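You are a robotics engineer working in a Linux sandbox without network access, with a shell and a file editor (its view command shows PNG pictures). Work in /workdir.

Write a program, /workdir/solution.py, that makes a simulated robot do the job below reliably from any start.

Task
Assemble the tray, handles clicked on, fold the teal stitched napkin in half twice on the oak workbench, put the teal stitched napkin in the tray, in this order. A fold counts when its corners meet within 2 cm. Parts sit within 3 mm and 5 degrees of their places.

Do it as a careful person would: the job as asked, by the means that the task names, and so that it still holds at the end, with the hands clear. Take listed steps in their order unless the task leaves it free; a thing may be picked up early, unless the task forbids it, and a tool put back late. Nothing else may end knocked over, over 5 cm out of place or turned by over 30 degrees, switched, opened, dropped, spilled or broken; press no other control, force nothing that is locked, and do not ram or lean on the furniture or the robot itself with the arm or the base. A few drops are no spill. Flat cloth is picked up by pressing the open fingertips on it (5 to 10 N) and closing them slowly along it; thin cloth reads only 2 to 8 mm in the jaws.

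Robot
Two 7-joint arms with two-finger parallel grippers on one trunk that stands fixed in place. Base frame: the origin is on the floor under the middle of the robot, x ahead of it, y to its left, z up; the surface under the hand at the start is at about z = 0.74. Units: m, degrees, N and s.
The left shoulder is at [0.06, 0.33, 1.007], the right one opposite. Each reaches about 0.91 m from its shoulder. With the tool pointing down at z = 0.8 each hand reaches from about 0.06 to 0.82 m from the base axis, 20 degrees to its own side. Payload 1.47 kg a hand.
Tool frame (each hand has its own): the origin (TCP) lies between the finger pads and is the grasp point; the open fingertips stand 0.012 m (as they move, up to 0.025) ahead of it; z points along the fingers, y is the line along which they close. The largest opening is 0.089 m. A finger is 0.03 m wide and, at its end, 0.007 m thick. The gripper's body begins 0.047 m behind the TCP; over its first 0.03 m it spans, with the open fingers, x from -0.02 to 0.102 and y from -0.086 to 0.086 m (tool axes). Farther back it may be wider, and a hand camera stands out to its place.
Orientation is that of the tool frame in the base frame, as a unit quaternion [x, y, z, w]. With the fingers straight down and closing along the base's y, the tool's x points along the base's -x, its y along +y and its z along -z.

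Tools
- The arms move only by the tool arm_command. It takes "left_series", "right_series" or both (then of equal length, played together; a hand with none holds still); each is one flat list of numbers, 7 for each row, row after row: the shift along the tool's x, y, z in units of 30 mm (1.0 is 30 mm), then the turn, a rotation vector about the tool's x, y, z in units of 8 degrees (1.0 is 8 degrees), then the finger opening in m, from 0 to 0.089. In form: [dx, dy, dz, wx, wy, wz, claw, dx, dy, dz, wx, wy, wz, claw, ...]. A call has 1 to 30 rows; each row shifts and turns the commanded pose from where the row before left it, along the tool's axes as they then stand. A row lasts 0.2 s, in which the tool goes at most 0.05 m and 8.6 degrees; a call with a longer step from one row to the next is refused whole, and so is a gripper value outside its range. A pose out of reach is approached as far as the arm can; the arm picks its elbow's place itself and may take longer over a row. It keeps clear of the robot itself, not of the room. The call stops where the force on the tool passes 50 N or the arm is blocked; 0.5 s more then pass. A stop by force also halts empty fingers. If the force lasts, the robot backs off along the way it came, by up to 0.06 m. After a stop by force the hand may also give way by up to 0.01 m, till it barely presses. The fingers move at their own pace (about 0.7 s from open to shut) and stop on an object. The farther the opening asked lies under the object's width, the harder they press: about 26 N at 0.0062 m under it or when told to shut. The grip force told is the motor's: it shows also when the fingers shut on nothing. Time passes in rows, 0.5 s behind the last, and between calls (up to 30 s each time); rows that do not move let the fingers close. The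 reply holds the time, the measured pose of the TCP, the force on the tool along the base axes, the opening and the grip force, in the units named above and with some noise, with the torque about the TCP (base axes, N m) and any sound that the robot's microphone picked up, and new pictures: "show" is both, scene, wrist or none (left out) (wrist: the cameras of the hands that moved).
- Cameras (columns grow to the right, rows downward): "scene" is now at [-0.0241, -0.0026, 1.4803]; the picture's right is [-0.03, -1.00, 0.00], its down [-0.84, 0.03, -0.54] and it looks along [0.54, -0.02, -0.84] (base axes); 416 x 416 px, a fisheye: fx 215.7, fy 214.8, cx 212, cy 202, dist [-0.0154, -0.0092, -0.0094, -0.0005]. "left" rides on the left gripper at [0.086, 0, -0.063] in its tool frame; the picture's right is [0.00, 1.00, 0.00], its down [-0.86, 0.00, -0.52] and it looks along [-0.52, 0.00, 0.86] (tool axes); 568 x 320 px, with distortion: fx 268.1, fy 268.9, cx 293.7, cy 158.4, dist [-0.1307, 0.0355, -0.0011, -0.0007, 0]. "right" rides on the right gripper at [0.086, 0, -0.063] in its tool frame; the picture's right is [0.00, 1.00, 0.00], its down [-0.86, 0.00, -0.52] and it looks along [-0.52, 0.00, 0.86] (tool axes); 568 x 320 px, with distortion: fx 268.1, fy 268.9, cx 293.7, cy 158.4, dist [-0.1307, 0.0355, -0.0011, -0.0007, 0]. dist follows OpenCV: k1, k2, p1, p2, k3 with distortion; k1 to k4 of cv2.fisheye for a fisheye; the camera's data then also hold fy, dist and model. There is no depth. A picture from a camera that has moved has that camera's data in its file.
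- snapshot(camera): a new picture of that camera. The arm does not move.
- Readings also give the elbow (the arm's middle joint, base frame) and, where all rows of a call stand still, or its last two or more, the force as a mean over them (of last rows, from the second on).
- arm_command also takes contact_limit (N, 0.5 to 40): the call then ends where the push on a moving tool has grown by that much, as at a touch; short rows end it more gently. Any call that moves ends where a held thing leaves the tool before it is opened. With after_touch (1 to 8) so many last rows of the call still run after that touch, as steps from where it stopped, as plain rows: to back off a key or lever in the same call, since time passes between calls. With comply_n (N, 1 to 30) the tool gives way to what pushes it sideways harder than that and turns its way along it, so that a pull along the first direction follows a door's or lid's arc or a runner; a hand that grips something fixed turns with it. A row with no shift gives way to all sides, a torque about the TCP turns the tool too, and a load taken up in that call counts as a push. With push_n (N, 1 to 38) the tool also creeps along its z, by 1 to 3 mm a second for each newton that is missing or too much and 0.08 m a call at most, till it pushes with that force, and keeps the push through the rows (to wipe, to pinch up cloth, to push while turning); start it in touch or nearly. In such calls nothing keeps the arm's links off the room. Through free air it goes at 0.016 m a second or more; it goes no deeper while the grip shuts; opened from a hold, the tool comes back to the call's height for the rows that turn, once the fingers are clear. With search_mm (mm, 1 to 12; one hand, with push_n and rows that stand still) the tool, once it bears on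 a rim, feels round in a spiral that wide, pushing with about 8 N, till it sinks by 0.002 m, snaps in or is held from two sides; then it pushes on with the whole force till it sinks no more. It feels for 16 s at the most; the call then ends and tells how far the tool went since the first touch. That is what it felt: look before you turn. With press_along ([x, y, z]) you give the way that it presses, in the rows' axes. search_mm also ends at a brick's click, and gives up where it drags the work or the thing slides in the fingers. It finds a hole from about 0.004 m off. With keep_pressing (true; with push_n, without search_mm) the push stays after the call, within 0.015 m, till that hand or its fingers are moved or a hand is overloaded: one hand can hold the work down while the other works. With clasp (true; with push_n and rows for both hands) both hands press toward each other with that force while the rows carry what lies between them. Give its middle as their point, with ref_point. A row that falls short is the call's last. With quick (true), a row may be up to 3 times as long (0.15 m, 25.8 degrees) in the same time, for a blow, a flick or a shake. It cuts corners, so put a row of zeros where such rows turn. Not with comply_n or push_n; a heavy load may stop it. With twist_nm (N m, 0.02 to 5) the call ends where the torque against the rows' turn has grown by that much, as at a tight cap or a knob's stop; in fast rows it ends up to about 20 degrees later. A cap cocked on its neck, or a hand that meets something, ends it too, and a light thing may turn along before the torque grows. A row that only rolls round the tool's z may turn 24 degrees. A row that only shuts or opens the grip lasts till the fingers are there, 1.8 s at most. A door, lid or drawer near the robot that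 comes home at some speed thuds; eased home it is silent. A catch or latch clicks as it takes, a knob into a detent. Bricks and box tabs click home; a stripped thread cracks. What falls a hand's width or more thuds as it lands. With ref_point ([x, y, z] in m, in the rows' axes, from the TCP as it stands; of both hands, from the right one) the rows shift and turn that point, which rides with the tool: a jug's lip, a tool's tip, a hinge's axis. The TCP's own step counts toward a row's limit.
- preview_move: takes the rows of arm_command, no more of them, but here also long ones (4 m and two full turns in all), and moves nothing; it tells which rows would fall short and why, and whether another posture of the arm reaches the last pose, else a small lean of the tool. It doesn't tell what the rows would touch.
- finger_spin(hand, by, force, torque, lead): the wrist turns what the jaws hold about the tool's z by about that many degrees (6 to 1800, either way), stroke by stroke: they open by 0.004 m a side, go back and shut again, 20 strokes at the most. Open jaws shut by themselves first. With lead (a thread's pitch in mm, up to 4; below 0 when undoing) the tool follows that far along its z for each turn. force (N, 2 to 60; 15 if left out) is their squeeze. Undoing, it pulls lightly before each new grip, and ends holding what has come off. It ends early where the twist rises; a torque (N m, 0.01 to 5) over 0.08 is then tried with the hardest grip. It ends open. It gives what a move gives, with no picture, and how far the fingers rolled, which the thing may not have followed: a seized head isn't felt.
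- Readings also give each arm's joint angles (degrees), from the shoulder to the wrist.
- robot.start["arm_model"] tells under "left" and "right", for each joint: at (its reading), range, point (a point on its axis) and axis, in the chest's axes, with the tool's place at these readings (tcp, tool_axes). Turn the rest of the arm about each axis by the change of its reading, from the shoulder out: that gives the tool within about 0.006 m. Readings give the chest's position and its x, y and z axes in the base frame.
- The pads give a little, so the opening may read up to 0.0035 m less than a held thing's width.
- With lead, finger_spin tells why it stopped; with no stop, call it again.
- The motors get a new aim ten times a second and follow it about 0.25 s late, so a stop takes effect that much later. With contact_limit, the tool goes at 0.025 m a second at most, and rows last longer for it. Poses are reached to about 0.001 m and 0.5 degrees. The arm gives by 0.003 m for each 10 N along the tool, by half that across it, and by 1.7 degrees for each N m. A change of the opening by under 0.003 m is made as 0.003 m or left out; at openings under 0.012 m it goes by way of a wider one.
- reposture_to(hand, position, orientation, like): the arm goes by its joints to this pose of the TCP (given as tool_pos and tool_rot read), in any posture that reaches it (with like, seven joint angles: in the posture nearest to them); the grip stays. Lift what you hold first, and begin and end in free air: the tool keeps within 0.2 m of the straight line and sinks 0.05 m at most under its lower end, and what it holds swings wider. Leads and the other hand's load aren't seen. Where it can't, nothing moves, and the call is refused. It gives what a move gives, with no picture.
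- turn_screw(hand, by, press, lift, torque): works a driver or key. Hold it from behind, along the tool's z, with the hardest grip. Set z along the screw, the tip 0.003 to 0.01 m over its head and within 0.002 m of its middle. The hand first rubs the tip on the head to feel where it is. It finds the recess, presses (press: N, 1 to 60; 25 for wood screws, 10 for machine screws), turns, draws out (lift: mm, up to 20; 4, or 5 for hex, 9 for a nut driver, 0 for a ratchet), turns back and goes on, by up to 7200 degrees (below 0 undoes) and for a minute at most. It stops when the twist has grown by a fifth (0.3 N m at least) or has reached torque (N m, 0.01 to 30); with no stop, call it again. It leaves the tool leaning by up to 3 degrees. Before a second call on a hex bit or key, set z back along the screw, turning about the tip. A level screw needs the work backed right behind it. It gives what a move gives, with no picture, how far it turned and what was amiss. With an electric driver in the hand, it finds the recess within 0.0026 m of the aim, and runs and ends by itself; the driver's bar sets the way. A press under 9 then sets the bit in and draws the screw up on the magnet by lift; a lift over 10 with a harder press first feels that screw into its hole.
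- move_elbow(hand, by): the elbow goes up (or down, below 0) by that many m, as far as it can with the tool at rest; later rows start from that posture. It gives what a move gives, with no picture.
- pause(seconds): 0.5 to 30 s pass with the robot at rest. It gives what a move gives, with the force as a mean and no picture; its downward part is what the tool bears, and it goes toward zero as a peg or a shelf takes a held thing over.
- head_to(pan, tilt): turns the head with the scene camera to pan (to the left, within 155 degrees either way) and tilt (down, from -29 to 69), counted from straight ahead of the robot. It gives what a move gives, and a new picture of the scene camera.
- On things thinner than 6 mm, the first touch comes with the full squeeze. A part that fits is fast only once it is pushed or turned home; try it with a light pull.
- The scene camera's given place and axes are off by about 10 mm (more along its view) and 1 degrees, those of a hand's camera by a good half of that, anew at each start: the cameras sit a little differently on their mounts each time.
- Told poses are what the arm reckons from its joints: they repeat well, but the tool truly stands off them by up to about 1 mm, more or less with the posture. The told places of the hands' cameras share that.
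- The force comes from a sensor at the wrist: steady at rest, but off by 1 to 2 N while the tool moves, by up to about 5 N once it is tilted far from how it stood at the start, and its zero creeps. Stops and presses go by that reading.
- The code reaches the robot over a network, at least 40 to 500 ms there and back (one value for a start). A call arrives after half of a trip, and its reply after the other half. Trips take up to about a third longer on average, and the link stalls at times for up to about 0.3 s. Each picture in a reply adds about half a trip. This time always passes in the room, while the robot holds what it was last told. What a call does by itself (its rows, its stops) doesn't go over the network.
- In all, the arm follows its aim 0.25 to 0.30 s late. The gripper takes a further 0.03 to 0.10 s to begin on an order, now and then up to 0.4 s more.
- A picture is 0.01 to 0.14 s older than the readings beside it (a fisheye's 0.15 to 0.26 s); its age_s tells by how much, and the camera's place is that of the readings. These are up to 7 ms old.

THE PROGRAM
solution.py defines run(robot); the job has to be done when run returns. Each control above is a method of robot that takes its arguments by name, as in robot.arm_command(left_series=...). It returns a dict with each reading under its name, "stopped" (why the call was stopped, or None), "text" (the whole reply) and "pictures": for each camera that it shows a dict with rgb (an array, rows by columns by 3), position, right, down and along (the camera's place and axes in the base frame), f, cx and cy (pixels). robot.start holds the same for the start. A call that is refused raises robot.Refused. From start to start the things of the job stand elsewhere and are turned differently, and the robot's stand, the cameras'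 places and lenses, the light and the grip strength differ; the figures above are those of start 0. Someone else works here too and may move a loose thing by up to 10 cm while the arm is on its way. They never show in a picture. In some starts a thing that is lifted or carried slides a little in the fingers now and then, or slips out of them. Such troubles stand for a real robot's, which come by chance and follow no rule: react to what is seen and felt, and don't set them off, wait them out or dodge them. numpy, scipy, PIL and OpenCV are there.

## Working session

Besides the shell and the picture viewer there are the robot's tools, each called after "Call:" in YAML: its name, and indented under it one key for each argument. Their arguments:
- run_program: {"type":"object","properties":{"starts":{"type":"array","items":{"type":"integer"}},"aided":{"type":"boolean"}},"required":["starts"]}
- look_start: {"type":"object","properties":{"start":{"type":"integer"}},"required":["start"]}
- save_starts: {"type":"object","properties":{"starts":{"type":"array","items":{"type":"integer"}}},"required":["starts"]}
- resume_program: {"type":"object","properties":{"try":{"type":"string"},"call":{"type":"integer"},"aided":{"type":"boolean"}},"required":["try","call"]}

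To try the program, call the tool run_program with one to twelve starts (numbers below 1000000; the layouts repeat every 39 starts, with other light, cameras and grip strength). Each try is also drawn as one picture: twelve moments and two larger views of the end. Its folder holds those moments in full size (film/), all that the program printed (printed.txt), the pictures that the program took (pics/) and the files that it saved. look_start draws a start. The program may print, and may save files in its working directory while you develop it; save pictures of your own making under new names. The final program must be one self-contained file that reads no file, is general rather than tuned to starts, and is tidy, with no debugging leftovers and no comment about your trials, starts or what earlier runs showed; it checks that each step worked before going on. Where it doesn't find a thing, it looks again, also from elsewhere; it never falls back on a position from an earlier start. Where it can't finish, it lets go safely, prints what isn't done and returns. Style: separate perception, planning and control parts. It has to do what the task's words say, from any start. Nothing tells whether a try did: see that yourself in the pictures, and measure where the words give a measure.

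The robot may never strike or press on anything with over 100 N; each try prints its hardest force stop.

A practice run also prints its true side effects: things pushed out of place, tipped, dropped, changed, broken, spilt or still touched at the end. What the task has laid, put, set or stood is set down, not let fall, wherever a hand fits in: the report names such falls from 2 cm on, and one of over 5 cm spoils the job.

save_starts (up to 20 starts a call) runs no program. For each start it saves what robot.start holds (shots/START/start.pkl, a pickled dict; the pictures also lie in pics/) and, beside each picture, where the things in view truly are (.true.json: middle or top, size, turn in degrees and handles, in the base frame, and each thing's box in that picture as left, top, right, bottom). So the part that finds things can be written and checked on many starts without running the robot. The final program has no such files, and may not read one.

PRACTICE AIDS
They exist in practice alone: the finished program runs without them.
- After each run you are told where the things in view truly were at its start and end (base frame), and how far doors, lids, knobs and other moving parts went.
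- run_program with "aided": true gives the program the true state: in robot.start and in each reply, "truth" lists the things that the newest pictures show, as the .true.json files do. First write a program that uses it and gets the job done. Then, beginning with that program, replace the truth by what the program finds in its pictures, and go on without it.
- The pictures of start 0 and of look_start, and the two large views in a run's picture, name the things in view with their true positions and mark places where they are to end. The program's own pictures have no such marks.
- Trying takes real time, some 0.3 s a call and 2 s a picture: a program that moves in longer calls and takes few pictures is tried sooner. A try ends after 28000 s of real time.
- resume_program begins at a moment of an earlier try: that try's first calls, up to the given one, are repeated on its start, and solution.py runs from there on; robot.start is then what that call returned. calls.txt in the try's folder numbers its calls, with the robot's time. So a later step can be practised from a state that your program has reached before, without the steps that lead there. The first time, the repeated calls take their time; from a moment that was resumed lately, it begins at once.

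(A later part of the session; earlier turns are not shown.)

```bash
cd /workdir && cat src/30_find.py
```

```text
# ======================================================================================
# Perception: the kit and its sides
# ======================================================================================
def best_match(view, image, centre, half, yaws, pattern, reach, step):
    """Where, within `half` of the centre, a flat pattern fits the image best; gives its score and frame."""
    seen, points = view.from_above(image, centre, half + reach, step)
    ticks = np.arange(-reach, reach + step / 2, step)
    grid = ticks[:, None, None] * X + ticks[None, :, None] * Y
    fits = []
    for yaw in yaws:
        scores = cv2.matchTemplate(seen, pattern(grid @ turn(Z, yaw)).astype(np.float32), cv2.TM_CCORR)
        row, column = np.array(np.unravel_index(np.argmax(scores), scores.shape)) + len(ticks) // 2
        fits.append((scores.max(), Pose(points[row, column], turn(Z, yaw))))
    return max(fits, key=lambda fit: fit[0])


def spot_kit(view, centre, half, yaws):
    """A first estimate of the kit's frame from the blue board round the brown base, or None."""
    def pattern(points):
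        off_board = Box(Pose(), *Kit.BOARD).distance(points + Z * 3 * MM)
        base = np.abs(points).max(-1) < 0.098
        bare, beyond = (off_board < 0) & ~base, (off_board >= 0) & (off_board < 0.04)
        return bare / bare.sum() - 0.5 * base / base.sum() - beyond / beyond.sum()

    _, blue, light = view.colours()
    board = ramp(blue, 0.08, 0.24) * ramp(light, -1.5, -1.0) * ramp(light, 0.55, 0.3)
    score, pose = best_match(view, board, at_level(centre, BENCH_LEVEL + 8 * MM), half, yaws, pattern, 0.42, 4 * MM)
    return pose.raised(-8 * MM) if score > 0.3 else None


def spot_grooves(view, guess, half):
    """The kit's frame as this view alone shows it, from the dark grooves of the base."""
    def pattern(points):
        x, y = np.abs(points[..., 0]), np.abs(points[..., 1])
        off = np.where(np.minimum(x, y) < 0.075, np.abs(np.maximum(x, y) - Kit.WALL_AT), 1.0)
        floor, rim = off < 3 * MM, (off > 4 * MM) & (off < 10 * MM)
        return floor / floor.sum() - rim / rim.sum()

    size = int(14 * MM * view.pixels_per_metre(guess.p)) | 1
    dark = cv2.morphologyEx(view.logs[..., 0], cv2.MORPH_BLACKHAT, np.ones((size, size)))
    yaws, levels = guess.yaw + np.arange(-7.5, 8, 1.5), BENCH_LEVEL + Kit.FLOOR + np.arange(-20, 21, 5) * MM
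    fits = [best_match(view, np.minimum(dark, 0.5), at_level(guess.p, z), half, yaws, pattern, 0.105, MM) for z in levels]
    return max(fits, key=lambda fit: fit[0])[1].raised(-Kit.FLOOR)


def groove_segments():
    for at, rim in itertools.product((-83, 83), (-1, 1)):
        yield (-76, at + 3.25 * rim, 14), (76, at + 3.25 * rim, 14), (0, -rim, 0)
        yield (at + 3.25 * rim, -76, 14), (at + 3.25 * rim, 76, 14), (-rim, 0, 0)


def rim_segments():
    """Where the blue board meets the bench, and the brown base the board."""
    for way in (-1, 1):
        yield (109.6 * way, -200, 6), (109.6 * way, 110, 6), (way, 0, 0), 1
        yield (97.6 * way, -76, 14), (97.6 * way, 76, 14), (way, 0, 0), -1
        yield (-76, 97.6 * way, 14), (76, 97.6 * way, 14), (0, way, 0), -1
    yield (-105, 114.6, 6), (105, 114.6, 6), (0, 1, 0), 1


def top_segments(kind):
    """The rim of a side's upper face."""
    if kind == "plain side":
        runs, ends = [(0, 34, 78.5, 34), (87.5, 34, 97, 34)], [(79.7, 1), (86.3, -1), (98, 1)]
    else:
        runs, ends = [(0, 34, 21, 34), (24, 42, 34, 42), (60, 34, 97, 34)], [(98, 1)]
    for way in (-1, 1):
        for (x0, z0, x1, z1), rim in itertools.product(runs, (-1, 1)):
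            yield (way * x0, 3 * rim, z0), (way * x1, 3 * rim, z1), (0, rim, 0)
        for x, out in ends:
            yield (way * x, -1.5, 34), (way * x, 1.5, 34), (way * out, 0, 0)
        if kind == "notched side":
            yield (way * 22.5, -1.5, 42), (way * 22.5, 1.5, 42), (-way, 0, 0)


def pad_segments(opening, rear=-14.7, tip=10.0):
    """The rims of the wide-open finger pads that stand out against the bench."""
    for y in (-opening / 2 / MM, opening / 2 / MM):
        yield (rear, y, -9), (rear, y, 6), (1, 0, 0)
        yield (-10, y, tip), (9, y, tip), (0, 0, -1)


GROOVES = Edges(groove_segments())
SIDE_TOPS = {kind: Edges(top_segments(kind)) for kind in ("plain side", "notched side")}


def calibrate(views, kit, doubt):
    """Find how the camera sits on its mount, together with the kit's frame, from the grooves and the open fingers.

    `doubt` tells how far off the kit's frame may be in x, y, z (mm) and yaw.
    """
    lens, solids, pads = views[0].lens, kit.uprights(), Edges(pad_segments(views[0].opening), 0.5 * MM)
    scale, x = np.r_[[6 * MM] * 3, [0.012] * 3, np.array(doubt[:3]) * MM, np.radians(doubt[3])], np.zeros(10)

    def frame(x):
        return kit.pose.nudged(np.r_[x[6:9] * scale[6:9], 0.0, 0.0, x[9] * scale[9]])

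    def misfit(x):
        error = x[:6] * scale[:6]
        return np.concatenate([edge_misfit(view, frame(x), match, error) for view, match in zip(views, grooves)]
                              + [edge_misfit(view, view.tool, match, error) for view, match in zip(views, fingers)])

    lens.error = np.zeros(6)
    guess = spot_grooves(views[0], kit.pose, 0.04)
    grooves, fingers = [GROOVES.match(view, spot_grooves(view, guess, 0.028), 6) for view in views], []
    x = least_squares(lambda x: np.r_[misfit(x) / 2, x], x, max_nfev=10).x
    for span in (8, 5, 3, 2, 1.5):
        lens.error = x[:6] * scale[:6]
        grooves = [GROOVES.match(view, frame(x), min(span, 5), solids) for view in views]
        fingers = [pads.match(view, view.tool, span + 2) for view in views]
        x = least_squares(lambda x: np.r_[softened(misfit(x), span / 3) / 0.5, x], x, max_nfev=8).x
    lens.error = x[:6] * scale[:6]
    return frame(x), (np.abs(misfit(x)) < 1.0).sum() / sum(match[3] for match in grooves + fingers)


def free_bench(view, level):
    """Points of the bench, each with its distance from whatever is not bare bench."""
    red, blue, _ = view.colours()
    bare, points = view.from_above(np.hypot(red, blue) < 0.12, np.array([0.5, 0.0, level]), 0.6, 5 * MM)
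    bare = cv2.medianBlur((bare > 0.5).astype(np.uint8), 3)
    return points.reshape(-1, 3), cv2.distanceTransform(bare, cv2.DIST_L2, 5).ravel() * 5 * MM


def fit_tray(views, kit, walls, radius):
    """The tray's frame from the rims of board and base, the free grooves and the walls that stand in the others."""
    to_kit = kit.pose.inv()
    segments = [(a, b, out) for a, b, out in groove_segments()
                if all(length(to_kit(side.pose.p) - np.add(a, b) * MM / 2) > 0.014 for side in kit.sides)]
    for wall in walls:
        place = to_kit @ wall.pose
        segments += [(place(np.array(a) * MM) / MM, place(np.array(b) * MM) / MM, place.R @ out)
                     for a, b, out in top_segments(wall.kind)]
    fixed = [box for part in kit.parts if not part.fitted for box in part.boxes()]

    def solids(pose):
        return fixed + [box for part in kit.parts if part.fitted for box in part.boxes(pose @ to_kit @ part.pose)]
    edges = Edges([*segments, *rim_segments()])
    return edges.fit_near(views, kit.pose, (4, 4, 0.05, 0.01, 0.01, 2.5), solids, (radius, radius))


def shows_side(views, side, kit):
    """Whether the top of a side is seen where it is thought to be."""
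    return SIDE_TOPS[side.kind].fit(views, side.pose, (1, 1, 1, 0.01, 0.5, 0.5), lambda _: kit.uprights(), (3, 2))[1] > 0.45


def fit_standing_side(views, side, kit):
    """The pose of a side that stands about where it is thought to, and the share of its edges that are found."""
    uprights, edges, doubt = kit.uprights(side), SIDE_TOPS[side.kind], (5, 4, 3, 0.01, 2, 3)

    def solids(pose):
        return uprights + side.boxes(pose)

    pose, share = edges.fit_near(views, side.pose.upright(), doubt, solids, (0.013, 0.013))
    if 0.4 < share < 0.92:
        pose, share = edges.fit_near(views, pose, doubt, solids, (0.05, 0.0), sure=0.92)
    floor = min(kit.level + np.array(Kit.LEVELS) * MM, key=lambda level: abs(level - MM - pose.p[2]))
    if pose.tilt < 0.8 and abs(floor - MM - pose.p[2]) < 2.5 * MM:
        standing = Pose(at_level(pose.p, floor), pose.upright().R)
        pose, _ = edges.fit(views, standing, (2, 2, 0.01, 0.01, 0.01, 1), solids, (3, 2))
    return with_foot_in_groove(pose, kit), share


def with_foot_in_groove(pose, kit):
    """A side whose top is beside a groove, and too low for it to stand on the base, leans out of that groove."""
    foot = kit.pose.inv() @ pose
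    across = foot.p @ foot.R[:, 1]
    lean = np.sign(across) * Kit.WALL_AT - across
    if length(foot.p[:2]) < 0.115 and foot.p[2] < Kit.FLOOR - 2 * MM and 3.5 * MM < abs(lean) < 0.017:
        return pose.turned(pose.R[:, 0], np.degrees(np.arcsin(lean / 0.034)), pose(Z * 0.034))
    return pose


def side_outline(kind):
    """Points round both faces of a side, and the direction of its edge at each."""
    if kind == "plain side":
        corners = [(0, 0), (98, 0), (98, 34), (86.3, 34), (86.3, 17), (79.7, 17), (79.7, 34), (0, 34)]
    else:
        corners = [(0, 0), (79.7, 0), (79.7, 17), (86.3, 17), (86.3, 0), (98, 0), (98, 34), (58, 34), (35, 42),
                   (22.5, 42), (22.5, 34), (0, 34)]
    points, along = [], []
    for (a, b), way, y in itertools.product(zip(corners, corners[1:]), (-1, 1), (-3, 3)):
        a, b = (np.array([way * x, y, z]) * MM for x, z in (a, b))
        count = int(np.ceil(length(b - a) / 0.021))
        points += [a + (b - a) * (k + 0.5) / count for k in range(count)]
        along += [unit(b - a)] * count
    return np.array(points), np.array(along)


class EdgeField:
    """The edges (with their directions as doubled angles) and the pale wood in a view that nothing known accounts for."""

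    def __init__(self, view, kit, without):
        self.view = view
        red, blue, light = view.colours()
        slopes = [cv2.Sobel(image, cv2.CV_32F, 1, 0) + 1j * cv2.Sobel(image, cv2.CV_32F, 0, 1)
                  for image in (cv2.GaussianBlur(channel, (0, 0), 0.7) for channel in (light, blue - red))]
        doubled = -sum(slope ** 2 for slope in slopes)
        self.raw = doubled / (np.abs(doubled) + 8 * np.median(np.abs(doubled)))
        self.known = grown((light > 0.25) & (blue > 0.2), 3)
        self.known[:3] = self.known[-3:] = self.known[:, :3] = self.known[:, -3:] = True
        for box in [*kit.uprights(without), *view.fingers]:
            self.known |= grown(view.silhouette(box), 3 if box in view.fingers else 1)
        foreign = np.maximum(ramp(red + blue, 0.06, 0.13), ramp(blue - red, 0.15, 0.3))
        on_board = ~grown(1 - view.silhouette(Box(kit.pose, *Kit.BOARD)), 2)
        self.wood = cv2.GaussianBlur(np.where(self.known, 0.0, on_board * (1 - foreign) - foreign), (0, 0), 1.0)
        lines = [(a, b) for a, b, _ in groove_segments()] + [
            edge for (x, y0, y1, z) in ((110, -385, 115, 3), (98, -98, 98, 10), (103, -103, 103, 10))
            for edge in itertools.pairwise([(x, y0, z), (x, y1, z), (-x, y1, z), (-x, y0, z), (x, y0, z)])]
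        drawn = np.zeros(self.known.shape, np.uint8)
        for a, b in lines:
            cv2.polylines(drawn, [np.round(view.project(kit.pose(np.linspace(a, b, 20) * MM))).astype(np.int32)], False, 1, 5)
        self.known |= drawn > 0
        self.smooth(1.0)

    def smooth(self, blur):
        free = np.where(self.known, 0, self.raw)
        self.field = cv2.GaussianBlur(free.real, (0, 0), blur) + 1j * cv2.GaussianBlur(free.imag, (0, 0), blur)

    def support(self, points, ahead):
        """How strongly the view shows an edge at each point, running towards the point ahead of it."""
        pixels = self.view.project(points)
        step = (self.view.project(ahead) - pixels) @ [1, 1j]
        return (self.at(self.field, pixels) * np.conj(step / (np.abs(step) + 1e-9)) ** 2).real

    def woodiness(self, points):
        """1 where the view shows pale wood in front of the board, -1 where it shows board or base, else 0."""
        return self.at(self.wood, self.view.project(points))

    def at(self, image, pixels):
        column, row = np.moveaxis(np.clip(np.round(pixels), 0, [self.view.width - 1, self.view.height - 1]).astype(int), -1, 0)
        return image[row, column]

    def lines(self, count, level):
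        """Random lines in space that would show as the view's straight edges: a point and a direction for each."""
        self.smooth(4.0)
        weights = np.abs(self.field).ravel().astype(float) ** 4 * np.abs(self.raw.ravel()) + 1e-15
        row, column = np.unravel_index(RANDOM.choice(len(weights), count, p=weights / weights.sum()), self.field.shape)
        angle, pixels = np.angle(self.field[row, column]) / 2, np.c_[column, row].astype(float)
        points = self.view.on_level(pixels, level + RANDOM.uniform(0.0, 0.065, count))
        across = np.cross(points - self.view.eye, self.view.rays(pixels + np.c_[np.cos(angle), np.sin(angle)]))
        pitch = RANDOM.normal(0.0, 0.12, count) * RANDOM.integers(0, 2, count)
        return points, unit(unit(np.cross(across, Z)) + pitch[:, None] * unit(np.cross(across, np.cross(across, Z))))


def find_side(views, side, kit):
    """The pose of a side that lies or leans in any way, and how well the views show it."""
    fields, count = [EdgeField(view, kit, side) for view in views], 8000
    points, along = side_outline(side.kind)
    starts, ways = (np.concatenate(v) for v in zip(*(field.lines(count, kit.level) for field in fields)))
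    level = unit(np.cross(Z, ways))
    rolls = Rotation.from_rotvec(RANDOM.uniform(-2.0, 2.0, (len(ways), 1)) * X).as_matrix()
    axes = np.stack([ways, level, np.cross(ways, level)], -1) @ rolls
    positions = starts - np.einsum("nij,nj->ni", axes, RANDOM.choice(points[np.abs(along[:, 0]) > 0.99], len(ways)))
    face = np.array(list(itertools.product((-93, -70, -45, -15, 15, 45, 70, 93), [0], (5, 29)))) * MM
    chosen = slice(None, None, 3)

    def score(positions, axes):
        here, ahead, inside = (placed(model, positions, axes) for model in (points[chosen], (points + MM * along)[chosen], face))
        sunk = np.maximum((kit.floor_under(inside) - inside[..., 2]).max(1), kit.level - MM - here[..., 2].min(1))
        shown = sum(field.support(here, ahead).mean(1) + 0.4 * field.woodiness(inside).mean(1) for field in fields)
        upside_down = axes[:, 2, 2] < -0.85
        return shown / len(fields) - 20 * np.maximum(sunk, 0.0) - 0.08 * upside_down

    for field in fields:
        field.smooth(2.5)
    poses = search_poses(score, positions, axes, np.array([12, 2, 2]) * MM, np.array([20, 1.5, 1.5]), rounds=4)[:20]
    poses += [pose.turned(pose.R[:, 0], 180, pose(side.centre)) for pose in poses]
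    chosen = slice(None)
    for field in fields:
        field.smooth(0.8)
    positions, axes = np.array([pose.p for pose in poses]), np.array([pose.R for pose in poses])
    best = search_poses(score, positions, axes, np.array([6, 2, 2]) * MM, np.array([12, 1, 1]), rounds=10)[0]
    return at_rest(side, best, kit), score(best.p[None], best.R[None])[0]


def at_rest(side, pose, kit):
    """The pose of a side made exact: flat on one level floor, or else rolled so that it lies as low as it can."""
    points, centre, face = pose(side.outline), pose(side.centre), pose.R[:, 1] * np.sign(pose.R[2, 1])
    floor = kit.floor_under(points).max()
    solids = [box for box in kit.solids(side) if box.distance(points).min() < 0.01]
    flat = pose.turned(np.cross(face, Z), angle_between(face, Z), centre)
    flat = flat.raised(floor + 3 * MM - flat.p[2])
    if (np.abs(points[:, 2] - floor - 3 * MM).max() < 6.5 * MM and kit.floor_under(centre) == floor
            and keeps_clear(flat(side.outline), solids, -2 * MM)):
        return flat
    changes = itertools.product(np.arange(-3.0, 3.1, 0.5), range(-14, 15, 2))
    poses = (pose.turned(pose.R[:, 0], roll, centre).raised(rise * MM)
             for rise, roll in sorted(changes, key=lambda change: change[0] + 0.05 * abs(change[1])))
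    return next((lower for lower in poses if keeps_clear(lower(side.outline), solids, -0.7 * MM)), kit.settled(side, pose))


# ======================================================================================
# Perception: the handles
# ======================================================================================
CLIP_CORNERS = np.array(list(itertools.product((-22, 22), (-5, 5), (0, 14)))) * MM
BAIL_LINE = np.array([(way * x, 0, z) for way in (-1, 1)
                      for x, z in [(17, 13), (17, 27), (16.2, 30), (14, 32.2), (11, 33)][::-way]]) * MM
BAIL_RADIUS = 2.5 * MM
HANDLE_POINTS = np.array([(x, y, z) for x in (-20, -10, 0, 10, 20) for y, z in ((-3, 2.5), (3, 2.5), (0, 12))]
                         + [(x, 0, z) for x in (-17, 17) for z in (18, 23, 28)]
                         + [(x, 0, 33) for x in (-12, -6, 0, 6, 12)]) * MM


def brass(view):
    """How yellow each pixel is, from 0 (no more than wood) to 1."""
    _, blue, light = view.colours()
    return ramp((1 - np.exp(blue)) / (0.35 + 0.5 * np.exp(-light)), 0.12, 0.30)


def spot_handles(view, level):
    """Where the view shows patches of brass."""
    count, _, sizes, centres = cv2.connectedComponentsWithStats((brass(view) > 0.6).astype(np.uint8))
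    spots = [(view.on_level(centres[k], level), sizes[k, cv2.CC_STAT_AREA]) for k in range(1, count)]
    return [point for point, area in sorted(spots, key=lambda spot: -spot[1])
            if area / view.pixels_per_metre(point) ** 2 > 70e-6 and 0.1 < point[0] < 1.1 and abs(point[1]) < 1.0]


def handle_cover(view, pose, pixels):
    """How much of each pixel a handle at this pose would fill."""
    corners = view.project(pose(CLIP_CORNERS))
    hull = corners[cv2.convexHull(corners.astype(np.float32), returnPoints=False)[:, 0]]
    sides = unit(np.roll(hull, -1, 0) - hull)
    normals = np.c_[sides[:, 1], -sides[:, 0]]
    normals *= np.sign(((hull - hull.mean(0)) * normals).sum(1))[:, None]
    outside = (pixels @ normals.T - (hull * normals).sum(1)).max(1)
    line, radius = view.project(pose(BAIL_LINE)), BAIL_RADIUS * view.pixels_per_metre(pose(Z * 0.025))
    for a, b in zip(line, line[1:]):
        t = np.clip((pixels - a) @ (b - a) / max((b - a) @ (b - a), 1e-9), 0.0, 1.0)
        outside = np.minimum(outside, length(pixels - a - t[:, None] * (b - a)) - radius)
    return 0.5 - 0.5 * np.tanh(outside / 1.2)


class BrassPatch:
    """The brass that one view shows round a point, and where something else may hide it."""

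    def __init__(self, view, centre, solids, others=(), radius=0.045):
        self.view, self.scale = view, view.pixels_per_metre(centre)
        self.stride = max(1, round(MM * self.scale))
        ticks = np.arange(-int(radius * self.scale), int(radius * self.scale) + 1, self.stride)
        grid = np.stack(np.meshgrid(ticks, ticks), -1) + np.round(view.project(centre))
        self.corner, inside = grid[0, 0], view.inside(grid, 0)
        shown = sample(brass(view), grid) * inside
        behind = view.eye + view.rays(grid) * (length(centre - view.eye) + 0.012)
        unsure = hidden_by([*solids, *view.fingers], view.eye, behind) | (sample(view.colours()[2], grid) < -1.5)
        unsure = grown(unsure, 1) & (shown < 0.6) | ~inside
        for other in others:
            unsure |= handle_cover(view, other, grid.reshape(-1, 2)).reshape(unsure.shape) > 0.1
        lit = (shown > 0.6) & ~unsure
        near = grown(lit, 5) & ~unsure
        self.lit, self.pixels, self.shown = grid[lit], grid[near], shown[near]
        self.samples = self.lit[::max(1, len(self.lit) // 24)]
        self.map = np.pad(cv2.GaussianBlur(np.where(unsure, 0.45, shown), (0, 0), 1.3)[1:-1, 1:-1], 1)

    def agreement(self, points):
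        """For each set of model points: how well it lies on the brass, and how much of the brass it explains."""
        pixels = (self.view.project(points) - self.corner).astype(np.float32)
        cells = np.clip(np.round(pixels / self.stride).astype(int), 0, len(self.map) - 1)
        samples = (self.samples - self.corner).astype(np.float32)
        squares = ((pixels ** 2).sum(-1)[..., None] - 2 * pixels @ samples.T).min(1) + (samples ** 2).sum(1)
        explained = ramp(np.sqrt(np.abs(squares)) / self.scale, 9 * MM, 3.5 * MM).sum(1) / max(len(samples), 1)
        return self.map[cells[..., 1], cells[..., 0]].mean(1) + explained

    def misfit(self, pose):
        return handle_cover(self.view, pose, self.pixels) - self.shown


def fit_handle(patches, guess, doubt=(8, 8, 8, 25, 25, 25)):
    """The pose near the guess whose outline fits the brass, and the share of the outline that is filled."""
    scale = np.r_[np.array(doubt[:3]) * MM, np.radians(doubt[3:])]
    x = least_squares(lambda x: np.concatenate([patch.misfit(guess.nudged(x * scale)) for patch in patches] + [x]),
                      np.zeros(6), max_nfev=15, ftol=1e-3).x
    pose = guess.nudged(x * scale)
    cover = np.concatenate([handle_cover(patch.view, pose, patch.pixels) for patch in patches])
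    shown = np.concatenate([patch.shown for patch in patches])
    return pose, np.minimum(cover, shown).sum() / max(cover.sum(), 100.0), np.sum((cover - shown) ** 2)


def find_handle(views, centre, kit, others=(), without=None):
    """The pose of a handle that lies in any way near the centre, or None."""
    solids = [box for box in kit.uprights(without) if not any(box.distance(o.p) < 0.03 for o in others)]
    patches = [BrassPatch(view, centre, solids, others) for view in views]
    richest = max(patches, key=lambda patch: len(patch.lit))
    if len(richest.lit) < 40:
        return None
    count = 20000
    axes = Rotation.random(count, random_state=RANDOM).as_matrix()
    seen = richest.view.on_level(RANDOM.choice(richest.lit, count), centre[2] + RANDOM.uniform(-0.012, 0.018, count))
    positions = seen - np.einsum("nij,nj->ni", axes, RANDOM.choice(HANDLE_POINTS, count))

    def score(positions, axes):
        points = placed(HANDLE_POINTS, positions, axes)
        sunk = np.maximum(kit.level - points[..., 2].min(1), 0.0)
        return sum(patch.agreement(points) for patch in patches) / len(patches) - 30 * sunk

    choices = []
    for pose in search_poses(score, positions, axes, 3 * MM, 12.0):
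        if len(choices) < 4 and all(angle_between(pose.R[:, 2], other.R[:, 2]) > 25
                                    or abs(pose.R[:, 0] @ other.R[:, 0]) < 0.9 for other in choices):
            choices.append(pose)
    pose, share, _ = min((fit_handle(patches, choice) for choice in choices), key=lambda fit: fit[2])
    return pose if share > 0.75 else None
```

```bash
cd /workdir && cat src/10_kit.py src/70_napkin.py
```

```text
# ======================================================================================
# Models of the gripper and of the tray kit
# ======================================================================================
BENCH_LEVEL = 0.74
WIDE_OPEN = 0.089
CAMERA_SEAT = Pose([0.086, 0.0, -0.063], np.array([[0, 1, 0], [-0.8549, 0, -0.5188], [-0.5188, 0, 0.8549]]).T)


def fingertip_depth(opening):
    """How far the fingertips stand ahead of the TCP: they swing forward as they close."""
    return np.sqrt(0.055 ** 2 - (opening / 2 - 0.009) ** 2) - 0.030


def finger_boxes(tool, opening):
    tip, inner = fingertip_depth(opening) / MM, opening / 2 / MM
    steps = [(15, 7, tip, tip - 7.5), (15, 12.5, tip - 7.5, tip - 40), (17, 25, tip - 40, tip - 57), (19, 38, tip - 57, -47)]
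    return [Box(tool, (-half, side * inner, front), (half, side * (inner + thickness), back))
            for half, thickness, front, back in steps for side in (-1, 1)]


def body_boxes(tool):
    return [Box(tool, (-20, -86, -47), (20, 86, -77)), Box(tool, (20, -50, -47), (106, 50, -90)),
            Box(tool, (-48, -60, -77), (55, 60, -270))]


@functools.lru_cache(maxsize=64)
def gripper_outline(opening):
    """Points on the gripper's surface, in the tool frame."""
    return np.concatenate([box.skin(5 * MM) for box in finger_boxes(Pose(), opening)]
                          + [box.skin(20 * MM) for box in body_boxes(Pose())])


class Part:
    """A side or a handle. Its frame: the middle of its lower edge, x along it, z up."""

    SHAPES = {
        "plain side": [((-98, -3, 0), (98, 3, 34))],
        "notched side": [((-98, -3, 0), (98, 3, 34)), ((22.5, -3, 34), (46, 3, 42)), ((-46, -3, 34), (-22.5, 3, 42))],
        "handle": [((-22, -5, 0), (22, 5, 14)), ((14.5, -2.5, 14), (19.5, 2.5, 33)),
                   ((-19.5, -2.5, 14), (-14.5, 2.5, 33)), ((-17, -2.5, 30.5), (17, 2.5, 35.5))]}

    def __init__(self, kind, pose, place=None):
        self.kind, self.pose, self.place = kind, pose, place
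        self.fitted = self.held = self.clicked = False
        self.misses = 0
        self.outline = np.concatenate([box.skin(6 * MM) for box in self.boxes(Pose())])
        self.thickness = 10 * MM if kind == "handle" else 6 * MM
        self.centre = Z * 17 * MM

    def boxes(self, pose=None):
        return [Box(pose or self.pose, *corners) for corners in self.SHAPES[self.kind]]

    @property
    def middle(self):
        return self.pose(self.centre)


class Kit:
    """The parts board with all that is on it. Its frame: under the tray's middle, the rack towards -y."""

    BOARD, BASE = ((-110, -385, 0), (110, 115, 6)), ((-106, -106, 6), (106, 106, 14))
    RACK, LEVELS = (-145, -191, -237, -283), (0, 6, 10, 14)
    FLOOR, WALL_AT, WALL_TOP = 14 * MM, 83 * MM, 44 * MM
    SEATS = (Pose([0, 0.083, 0.034]), Pose([0, -0.083, 0.034]))

    def __init__(self, pose):
        self.pose, self.handles = pose, []
        orders = [("plain side", self.RACK[1], 90), ("plain side", self.RACK[3], -90),
                  ("notched side", self.RACK[0], 180), ("notched side", self.RACK[2], 0)]
        self.sides = [Part(kind, pose @ Pose([0, y * MM, 6 * MM]),
                           Pose(R=turn(Z, yaw)) @ Pose([0, -self.WALL_AT, 10 * MM])) for kind, y, yaw in orders]

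    @property
    def level(self):
        return self.pose.p[2]

    @property
    def parts(self):
        return self.sides + self.handles

    def move_to(self, pose):
        """Take a new estimate of the frame; what rests on the board goes with it."""
        board, change, self.pose = Box(self.pose, *self.BOARD), pose @ self.pose.inv(), pose
        for part in self.parts:
            if not part.held and board.distance(at_level(part.middle, self.level)) < 5 * MM:
                part.pose = change @ part.pose

    def floors(self):
        bench = Box(Pose([0, 0, self.level]), (-2000, -2000, -200), (2000, 2000, 0))
        return [bench, Box(self.pose, *self.BOARD), Box(self.pose, *self.BASE)]

    def floor_under(self, points):
        """The level of the bench, the board or the base under each point."""
        x, y, _ = np.moveaxis(self.pose.inv()(points) / MM, -1, 0)
        on_base, on_board = np.maximum(np.abs(x), np.abs(y)) < 96, (np.abs(x) < 108) & (y > -383) & (y < 113)
        return self.level + np.select([on_base, on_board], [14, 6], 0) * MM

    def settled(self, part, pose):
        """The pose, lifted out of the floor under it if it sinks in a little."""
        points = pose(part.outline)
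        return pose.raised(np.clip((self.floor_under(points) - points[:, 2]).max(), 0.0, 2.5 * MM))

    def is_taken(self, side, pose):
        """Whether another side is where this one would be at the pose."""
        core = pose(np.array(list(itertools.product(range(-70, 71, 20), [0], (3, 17, 31)))) * MM)
        return any(np.mean(other.boxes()[0].distance(core) < 0) > 0.25 for other in self.sides if other is not side)

    def uprights(self, without=None):
        blocks = [((45 * a, y + 3.6 * b, 6), (63 * a, y + 8.8 * b, 18))
                  for y in self.RACK for a in (-1, 1) for b in (-1, 1)]
        pegs = [((27 * a, -342.5, 6), (63.5 * a, -336, 22)) for a in (-1, 1)]
        return ([Box(self.pose, *corners) for corners in blocks + pegs]
                + [box for part in self.parts if part is not without for box in part.boxes()])

    def solids(self, without=None):
        return self.floors() + self.uprights(without)


# ======================================================================================
# The job: the napkin
# ======================================================================================
class NapkinFolder:
    """Draws the napkin near, folds it with both hands, again with the left one, and lays it in the tray."""

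    ATTEMPTS = 20
    FINE = 0.025  # the finger opening for pinching one layer
    BIAS = {"left": -0.5 * MM, "right": -2 * MM}
    # For pinching the end of two layers, in turn: the opening, the way in from the end, and the length the hem takes up.
    END_PINCHES = [(0.052, 0.034, 5.5 * MM), (0.04, 0.03, 11 * MM), (0.06, 0.038, 9 * MM)]
    # Jaws that stop between these widths are propped apart by a crumple, and the lower layer is loose.
    # They are opened a little and shut again, which draws some more cloth in.
    PROPPED, REOPEN, DRAWN_IN = (5.3 * MM, 7.3 * MM), 0.018, 3.5 * MM
    STROKE = 5
    STROKES = [(0.0, 0.027), (-0.04, 0.032), (0.04, 0.032)]

    def __init__(self, place, scout):
        self.place, self.scout, self.link = place, scout, place.link
        self.left, self.right = place.left, place.right
        self.layout = self.side = self.last_seen = None
        self.strokes, self.pinches, self.end_pinches = [], {}, itertools.cycle(self.END_PINCHES)

    @property
    def kit(self):
        return self.place.kit

    # ---- the steps --------------------------------------------------------------------
    def fold(self):
        self.retry(self.next_fold)

    def put_in_tray(self):
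        self.retry(self.next_carry)

    def retry(self, step):
        """Repeat a step until it tells that all is done, letting go after each mishap."""
        reason = "the napkin would not lie as it should"
        for _ in range(self.ATTEMPTS):
            try:
                if step():
                    return
            except Mishap as mishap:
                print(f"Mishap: {mishap}.")
                reason = mishap
                self.let_go()
        raise Failed(reason)

    def next_fold(self):
        """Look at the napkin and do what is due; tells whether it is folded twice."""
        self.place.park(self.right)
        if not self.layout:
            y = Layout.lane(self.kit)
            view = self.place.look_at(self.left, np.array([0.32, y, BENCH_LEVEL]), 0.32, 0)
            self.layout = Layout(self.kit, bench_front(view, y))
        outline = self.find()
        self.side = self.side or np.sqrt(outline.area)
        if outline.covers([self.side, self.side], 0.02):
            off = self.layout.open.inv() @ outline.frame
            if length(off.p) > 0.012 or abs(off.yaw) > 5:
                self.draw(outline, self.layout.open)
            else:
                self.fold_first(outline)
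        elif outline.covers([self.side / 2, self.side], 0.025):
            self.fold_second(outline)
        elif self.is_quartered(outline):
            if not self.strokes:
                return True
            self.stroke(outline, *self.strokes.pop(0))
        else:
            raise Failed("the napkin lies crumpled")
        return False

    def next_carry(self):
        """Take the folded napkin to the tray, unless it lies there; tells whether it does."""
        self.place.park(self.left)
        self.scout.locate_tray()
        view = self.place.look_at(self.right, self.kit.pose(Z * Kit.FLOOR), 0.26)
        outline = find_outline(view, self.kit, self.kit.level + Kit.FLOOR + 3 * MM)
        if outline and np.abs(self.kit.pose.inv()(outline.frame.p)[:2]).max() < 0.1:
            if not self.is_quartered(outline) or np.abs(self.kit.pose.inv()(outline.edge)[:, :2]).max() > Kit.WALL_AT + 5 * MM:
                raise Failed("the napkin does not lie flat in the tray")
            return True
        self.place.park(self.right)
        square = self.find()
        if not self.is_quartered(square):
            raise Failed("the napkin has come unfolded")
        self.carry(square)
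        return False

    # ---- looking ----------------------------------------------------------------------
    def find(self):
        """The napkin's whole outline, seen from straight above."""
        y = Layout.lane(self.kit)
        places = [[self.kit.pose.p[0], y + 0.05], [0.45, y], [0.42, 0.0], [0.72, y + 0.1], [0.45, y + 0.2], [0.4, -0.15]]
        for target in ([] if self.last_seen is None else [self.last_seen]) + places:
            distance = 0.3 if target is self.last_seen else 0.4
            for _ in range(3):
                outline = find_outline(self.place.look_at(self.left, at_level(target, CLOTH_LEVEL), distance, 0), self.kit)
                if outline is None:
                    break
                is_centred = length(outline.frame.p[:2] - target[:2]) < 0.04
                target = outline.frame.p
                if outline.is_whole and is_centred:
                    self.last_seen = target
                    return outline
                distance = 0.3 if outline.is_whole else 0.4
        raise Mishap("the napkin is not in sight")

    def is_quartered(self, outline):
        return outline.covers([self.side / 2, self.side / 2], 0.035, 0.72)

    @staticmethod
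    def is_left_behind(view, end):
        """Whether cloth still lies where the near half of a lifted end lay."""
        return cloth_share(view, end(np.mgrid[-0.045:-0.015:7j, 0.0:0.05:11j, 0:0:1j].reshape(3, -1).T)) > 0.15

    def outline_in(self, view):
        outline = find_outline(view, self.kit)
        if outline is None:
            raise Mishap("the napkin is not where it was")
        return outline

    # ---- working the cloth --------------------------------------------------------------
    def draw(self, outline, goal):
        """Press the open fingers on the napkin's near edge and slide it to the goal."""
        arm, hold = self.left, tool_on(X * (0.022 - outline.size[0] / 2), 0, WIDE_OPEN)
        self.hover(arm, outline.frame @ hold, WIDE_OPEN)
        arm.move((outline.frame @ hold).raised(3 * MM))
        arm.press_down(4)
        end = goal @ hold
        arm.move(Pose(at_level(end.p, arm.pose.p[2]), end.R), step=0.012, push_n=4)
        self.rise([arm], 0.05)
        self.last_seen = goal.p

    def fold_first(self, outline):
        frame, reach = outline.frame, outline.size[1] / 2 - 0.018
        tools = {}
        for arm, y in ((self.left, reach), (self.right, -reach)):
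            guess = outline.centred(frame @ Pose(Y * y))
            self.hover(arm, tool_on(guess.p, frame.yaw + 90, self.FINE), self.FINE)
            middle = self.outline_in(arm.look()).centred(guess)
            if length(middle.p - guess.p) > 5 * MM:
                raise Mishap("the napkin is not where it was")
            tools[arm] = tool_on(middle(X * self.BIAS[arm.hand]), frame.yaw + 90, self.FINE)
        self.pinch(tools, 8)
        if min(arm.width for arm in tools) < 0.8 * MM:
            raise Mishap("a hand got no hold of the napkin")
        self.drape(tools, frame, self.layout.first_crease, self.FINE)

    def fold_second(self, outline):
        arm, line, (opening, flap, slack) = self.left, outline.centre_line(), next(self.end_pinches)
        half = outline.extent(line)
        self.hover(arm, tool_on(line(X * (half - flap)), line.yaw - 90, opening), opening)
        end = self.outline_in(arm.look()).extent(line)
        if abs(end - half) > 6 * MM:
            raise Mishap("the napkin is not where it was")
        start = line @ Pose(X * (end - flap))
        self.pinch({arm: tool_on(start.p, line.yaw - 90, opening)}, 10)
        if self.clear_crumple(arm):
            slack -= self.DRAWN_IN
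        hold = start.inv() @ arm.pose

        def goal(rest):
            """Where the pinch belongs when so much of the strip lies ahead of it."""
            return start @ Pose([2 * (half - rest) + slack, 2 * MM, 0.0])

        def follow(frames):
            arm.move(*[frame @ hold for frame in frames], step=0.012, rest=2)

        rising = plan_turnover(start, goal(2 * half - flap - opening / 2), [0.1, 0.2, 0.35, 0.5, 0.65])
        follow(rising)
        view = arm.look()
        if self.is_left_behind(view, line @ Pose(X * end)):
            follow([*rising[::-1], start.raised(3 * MM)])
            self.unpinch(drift=-0.5)
            raise Mishap("a layer of the napkin stayed behind")
        over = goal(end - flap + self.outline_in(view).extent(line.reversed()))
        follow(plan_turnover(start, over, [0.8, 0.9, 1.0]))
        self.unclasp(0.03)
        arm.move((over @ hold).shifted(0.06 * Z - 0.01 * line.R[:, 0]), step=0.008)
        self.last_seen, self.strokes = line(-X * half / 2), list(self.STROKES)

    def stroke(self, outline, aside, inset):
        """Pin the quartered napkin near its crease with one fingertip, and sweep the other out over its loose ends."""
        arm, opening = self.left, 0.012
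        tool = tool_on(outline.frame([aside, outline.size[1] / 2 - inset, 4 * MM]), outline.frame.yaw, opening)
        self.hover(arm, tool, opening)
        arm.move(tool.raised(4 * MM))
        self.spread([arm], WIDE_OPEN, 0.5, 6 * MM)

    def carry(self, square):
        plans = {arm: plan_carry(arm.reach, square, self.kit) for arm in (self.left, self.right)}
        arm = max(plans, key=lambda arm: min(arm.reach.spare(pose) for pose in plans[arm]))
        take, over, give = plans[arm]
        self.place.park(self.place.other(arm))
        self.hover(arm, take, WIDE_OPEN)
        if not square.is_shown_by(arm.look()):
            raise Mishap("the napkin is not where it was")
        self.pinch({arm: take}, 6, 4 * MM)
        if arm.width < 2 * MM:
            raise Mishap("the hand got no hold of the napkin")
        give, believed = give.raised(arm.pose.p[2] - take.p[2]), self.kit.pose
        arm.move(Pose(at_level(arm.pose.p, over.p[2]), arm.pose.R), over, step=0.02, rest=3)
        self.scout.track_tray([arm.look()])
        over, give = (self.kit.pose @ believed.inv() @ pose for pose in (over, give))
        arm.move(Pose(at_level(over.p, give.p[2] + 0.06), give.R), step=0.012)
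        if arm.feel_towards(give.raised(5 * MM), 5, 5 * MM) and arm.pose.p[2] > give.p[2] + 0.015:
            arm.move(over, step=0.012)
            raise Mishap("the hand met something on the way into the tray")
        self.unpinch()
        self.rise([arm], 0.06)

    def hover(self, arm, tool, opening):
        arm.opening = opening
        for _ in range(2):
            self.place.travel(arm, tool.raised(0.04), rest=2)
            if not arm.is_wound_up:
                break

    def rise(self, arms, height):
        self.link.move({arm: [arm.pose.raised(height)] for arm in arms})

    def work_fingers(self, arms, openings, **options):
        self.link.play({arm: [[0.0] * 6 + [float(opening)] for opening in openings] for arm in arms}, **options)
        for arm in arms:
            arm.opening = float(openings[-1])

    def pinch(self, tools, push, pace=3 * MM):
        opening = next(iter(tools)).opening
        self.link.move({arm: [tool.raised(0.02), tool.raised(4 * MM)] for arm, tool in tools.items()})
        self.work_fingers(tools, [opening] * 5, push_n=push)
        self.work_fingers(tools, [*np.arange(opening - pace, 0.011, -pace), 0.0, 0.0, 0.0], push_n=push)
        self.pinches = {arm: (arm.pose, opening) for arm in tools}

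    def clear_crumple(self, arm):
        """Work the fingers while a crumple props them apart; tells whether that was needed."""
        openings = [*np.arange(0.012, self.REOPEN, 4 * MM), *np.arange(self.REOPEN, 0.011, -3 * MM), 0.0, 0.0, 0.0]
        count = 0
        while count < 3 and self.PROPPED[0] < arm.width < self.PROPPED[1]:
            self.work_fingers([arm], openings, push_n=10)
            count += 1
        return count > 0

    def spread(self, arms, wide, drift, pace):
        """Press the fingertips down, open them, and lift them; the tool drifts along its y by a share of the opening."""
        openings = np.linspace(0.012, wide, int((wide - 0.012) / pace) + 2)
        self.work_fingers(arms, [next(iter(arms)).opening] * 5, push_n=self.STROKE)
        shift = drift * (openings[1] - openings[0]) / 0.03
        rows = [[0.0, shift, 0.0, 0.0, 0.0, 0.0, opening] for opening in openings[1:]] + [[0.0] * 6 + [wide]]
        self.link.play({arm: rows for arm in arms}, push_n=self.STROKE)
        for arm in arms:
            arm.opening = wide
        self.rise(arms, 0.03)

    def unpinch(self, drift=0.0):
        """Undo the pinches on what lies under them: the opening fingertips smooth the cloth out again."""
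        pinches, self.pinches = self.pinches, {}
        self.spread(pinches, min(max(opening for _, opening in pinches.values()) + 0.015, WIDE_OPEN), drift, 4 * MM)

    def unclasp(self, opening):
        """Let the pinched cloth go just above where it is to lie."""
        pinches, self.pinches = self.pinches, {}
        self.work_fingers(pinches, [opening] * 4)

    def drape(self, arms, fold_line, crease, opening):
        """Lift the pinched fold line, trail the cloth down with its crease at the given place, and let go."""
        holds = {arm: fold_line.inv() @ arm.pose for arm in arms}
        holds = {arm: hold.shifted(Y * np.sign(hold.p[1]) * 1.5 * MM) for arm, hold in holds.items()}

        def follow(frames, **options):
            self.link.move({arm: [frame @ hold for frame in frames] for arm, hold in holds.items()}, **options)

        over, down, away = plan_drape(fold_line, crease, self.side / 2 + 4 * MM - 0.4 * opening)
        self.last_seen = crease(-X * self.side / 4)
        follow(over, step=0.02, rest=3)
        follow(down, step=0.015, rest=1)
        self.unclasp(0.025)
        follow(away, step=0.01)

    def let_go(self):
        """Bring what the fingers hold back to where they took it, smooth it out there, and lift the hands."""
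        if self.pinches:
            self.link.move({arm: [Pose(at_level(pose.p, max(arm.pose.p[2], pose.p[2])), pose.R), pose.raised(2 * MM)]
                            for arm, (pose, _) in self.pinches.items()}, step=0.012)
            self.unpinch()
        low = [arm for arm in (self.left, self.right) if arm.pose.p[2] < BENCH_LEVEL + 0.05]
        if low:
            self.rise(low, 0.04)
```

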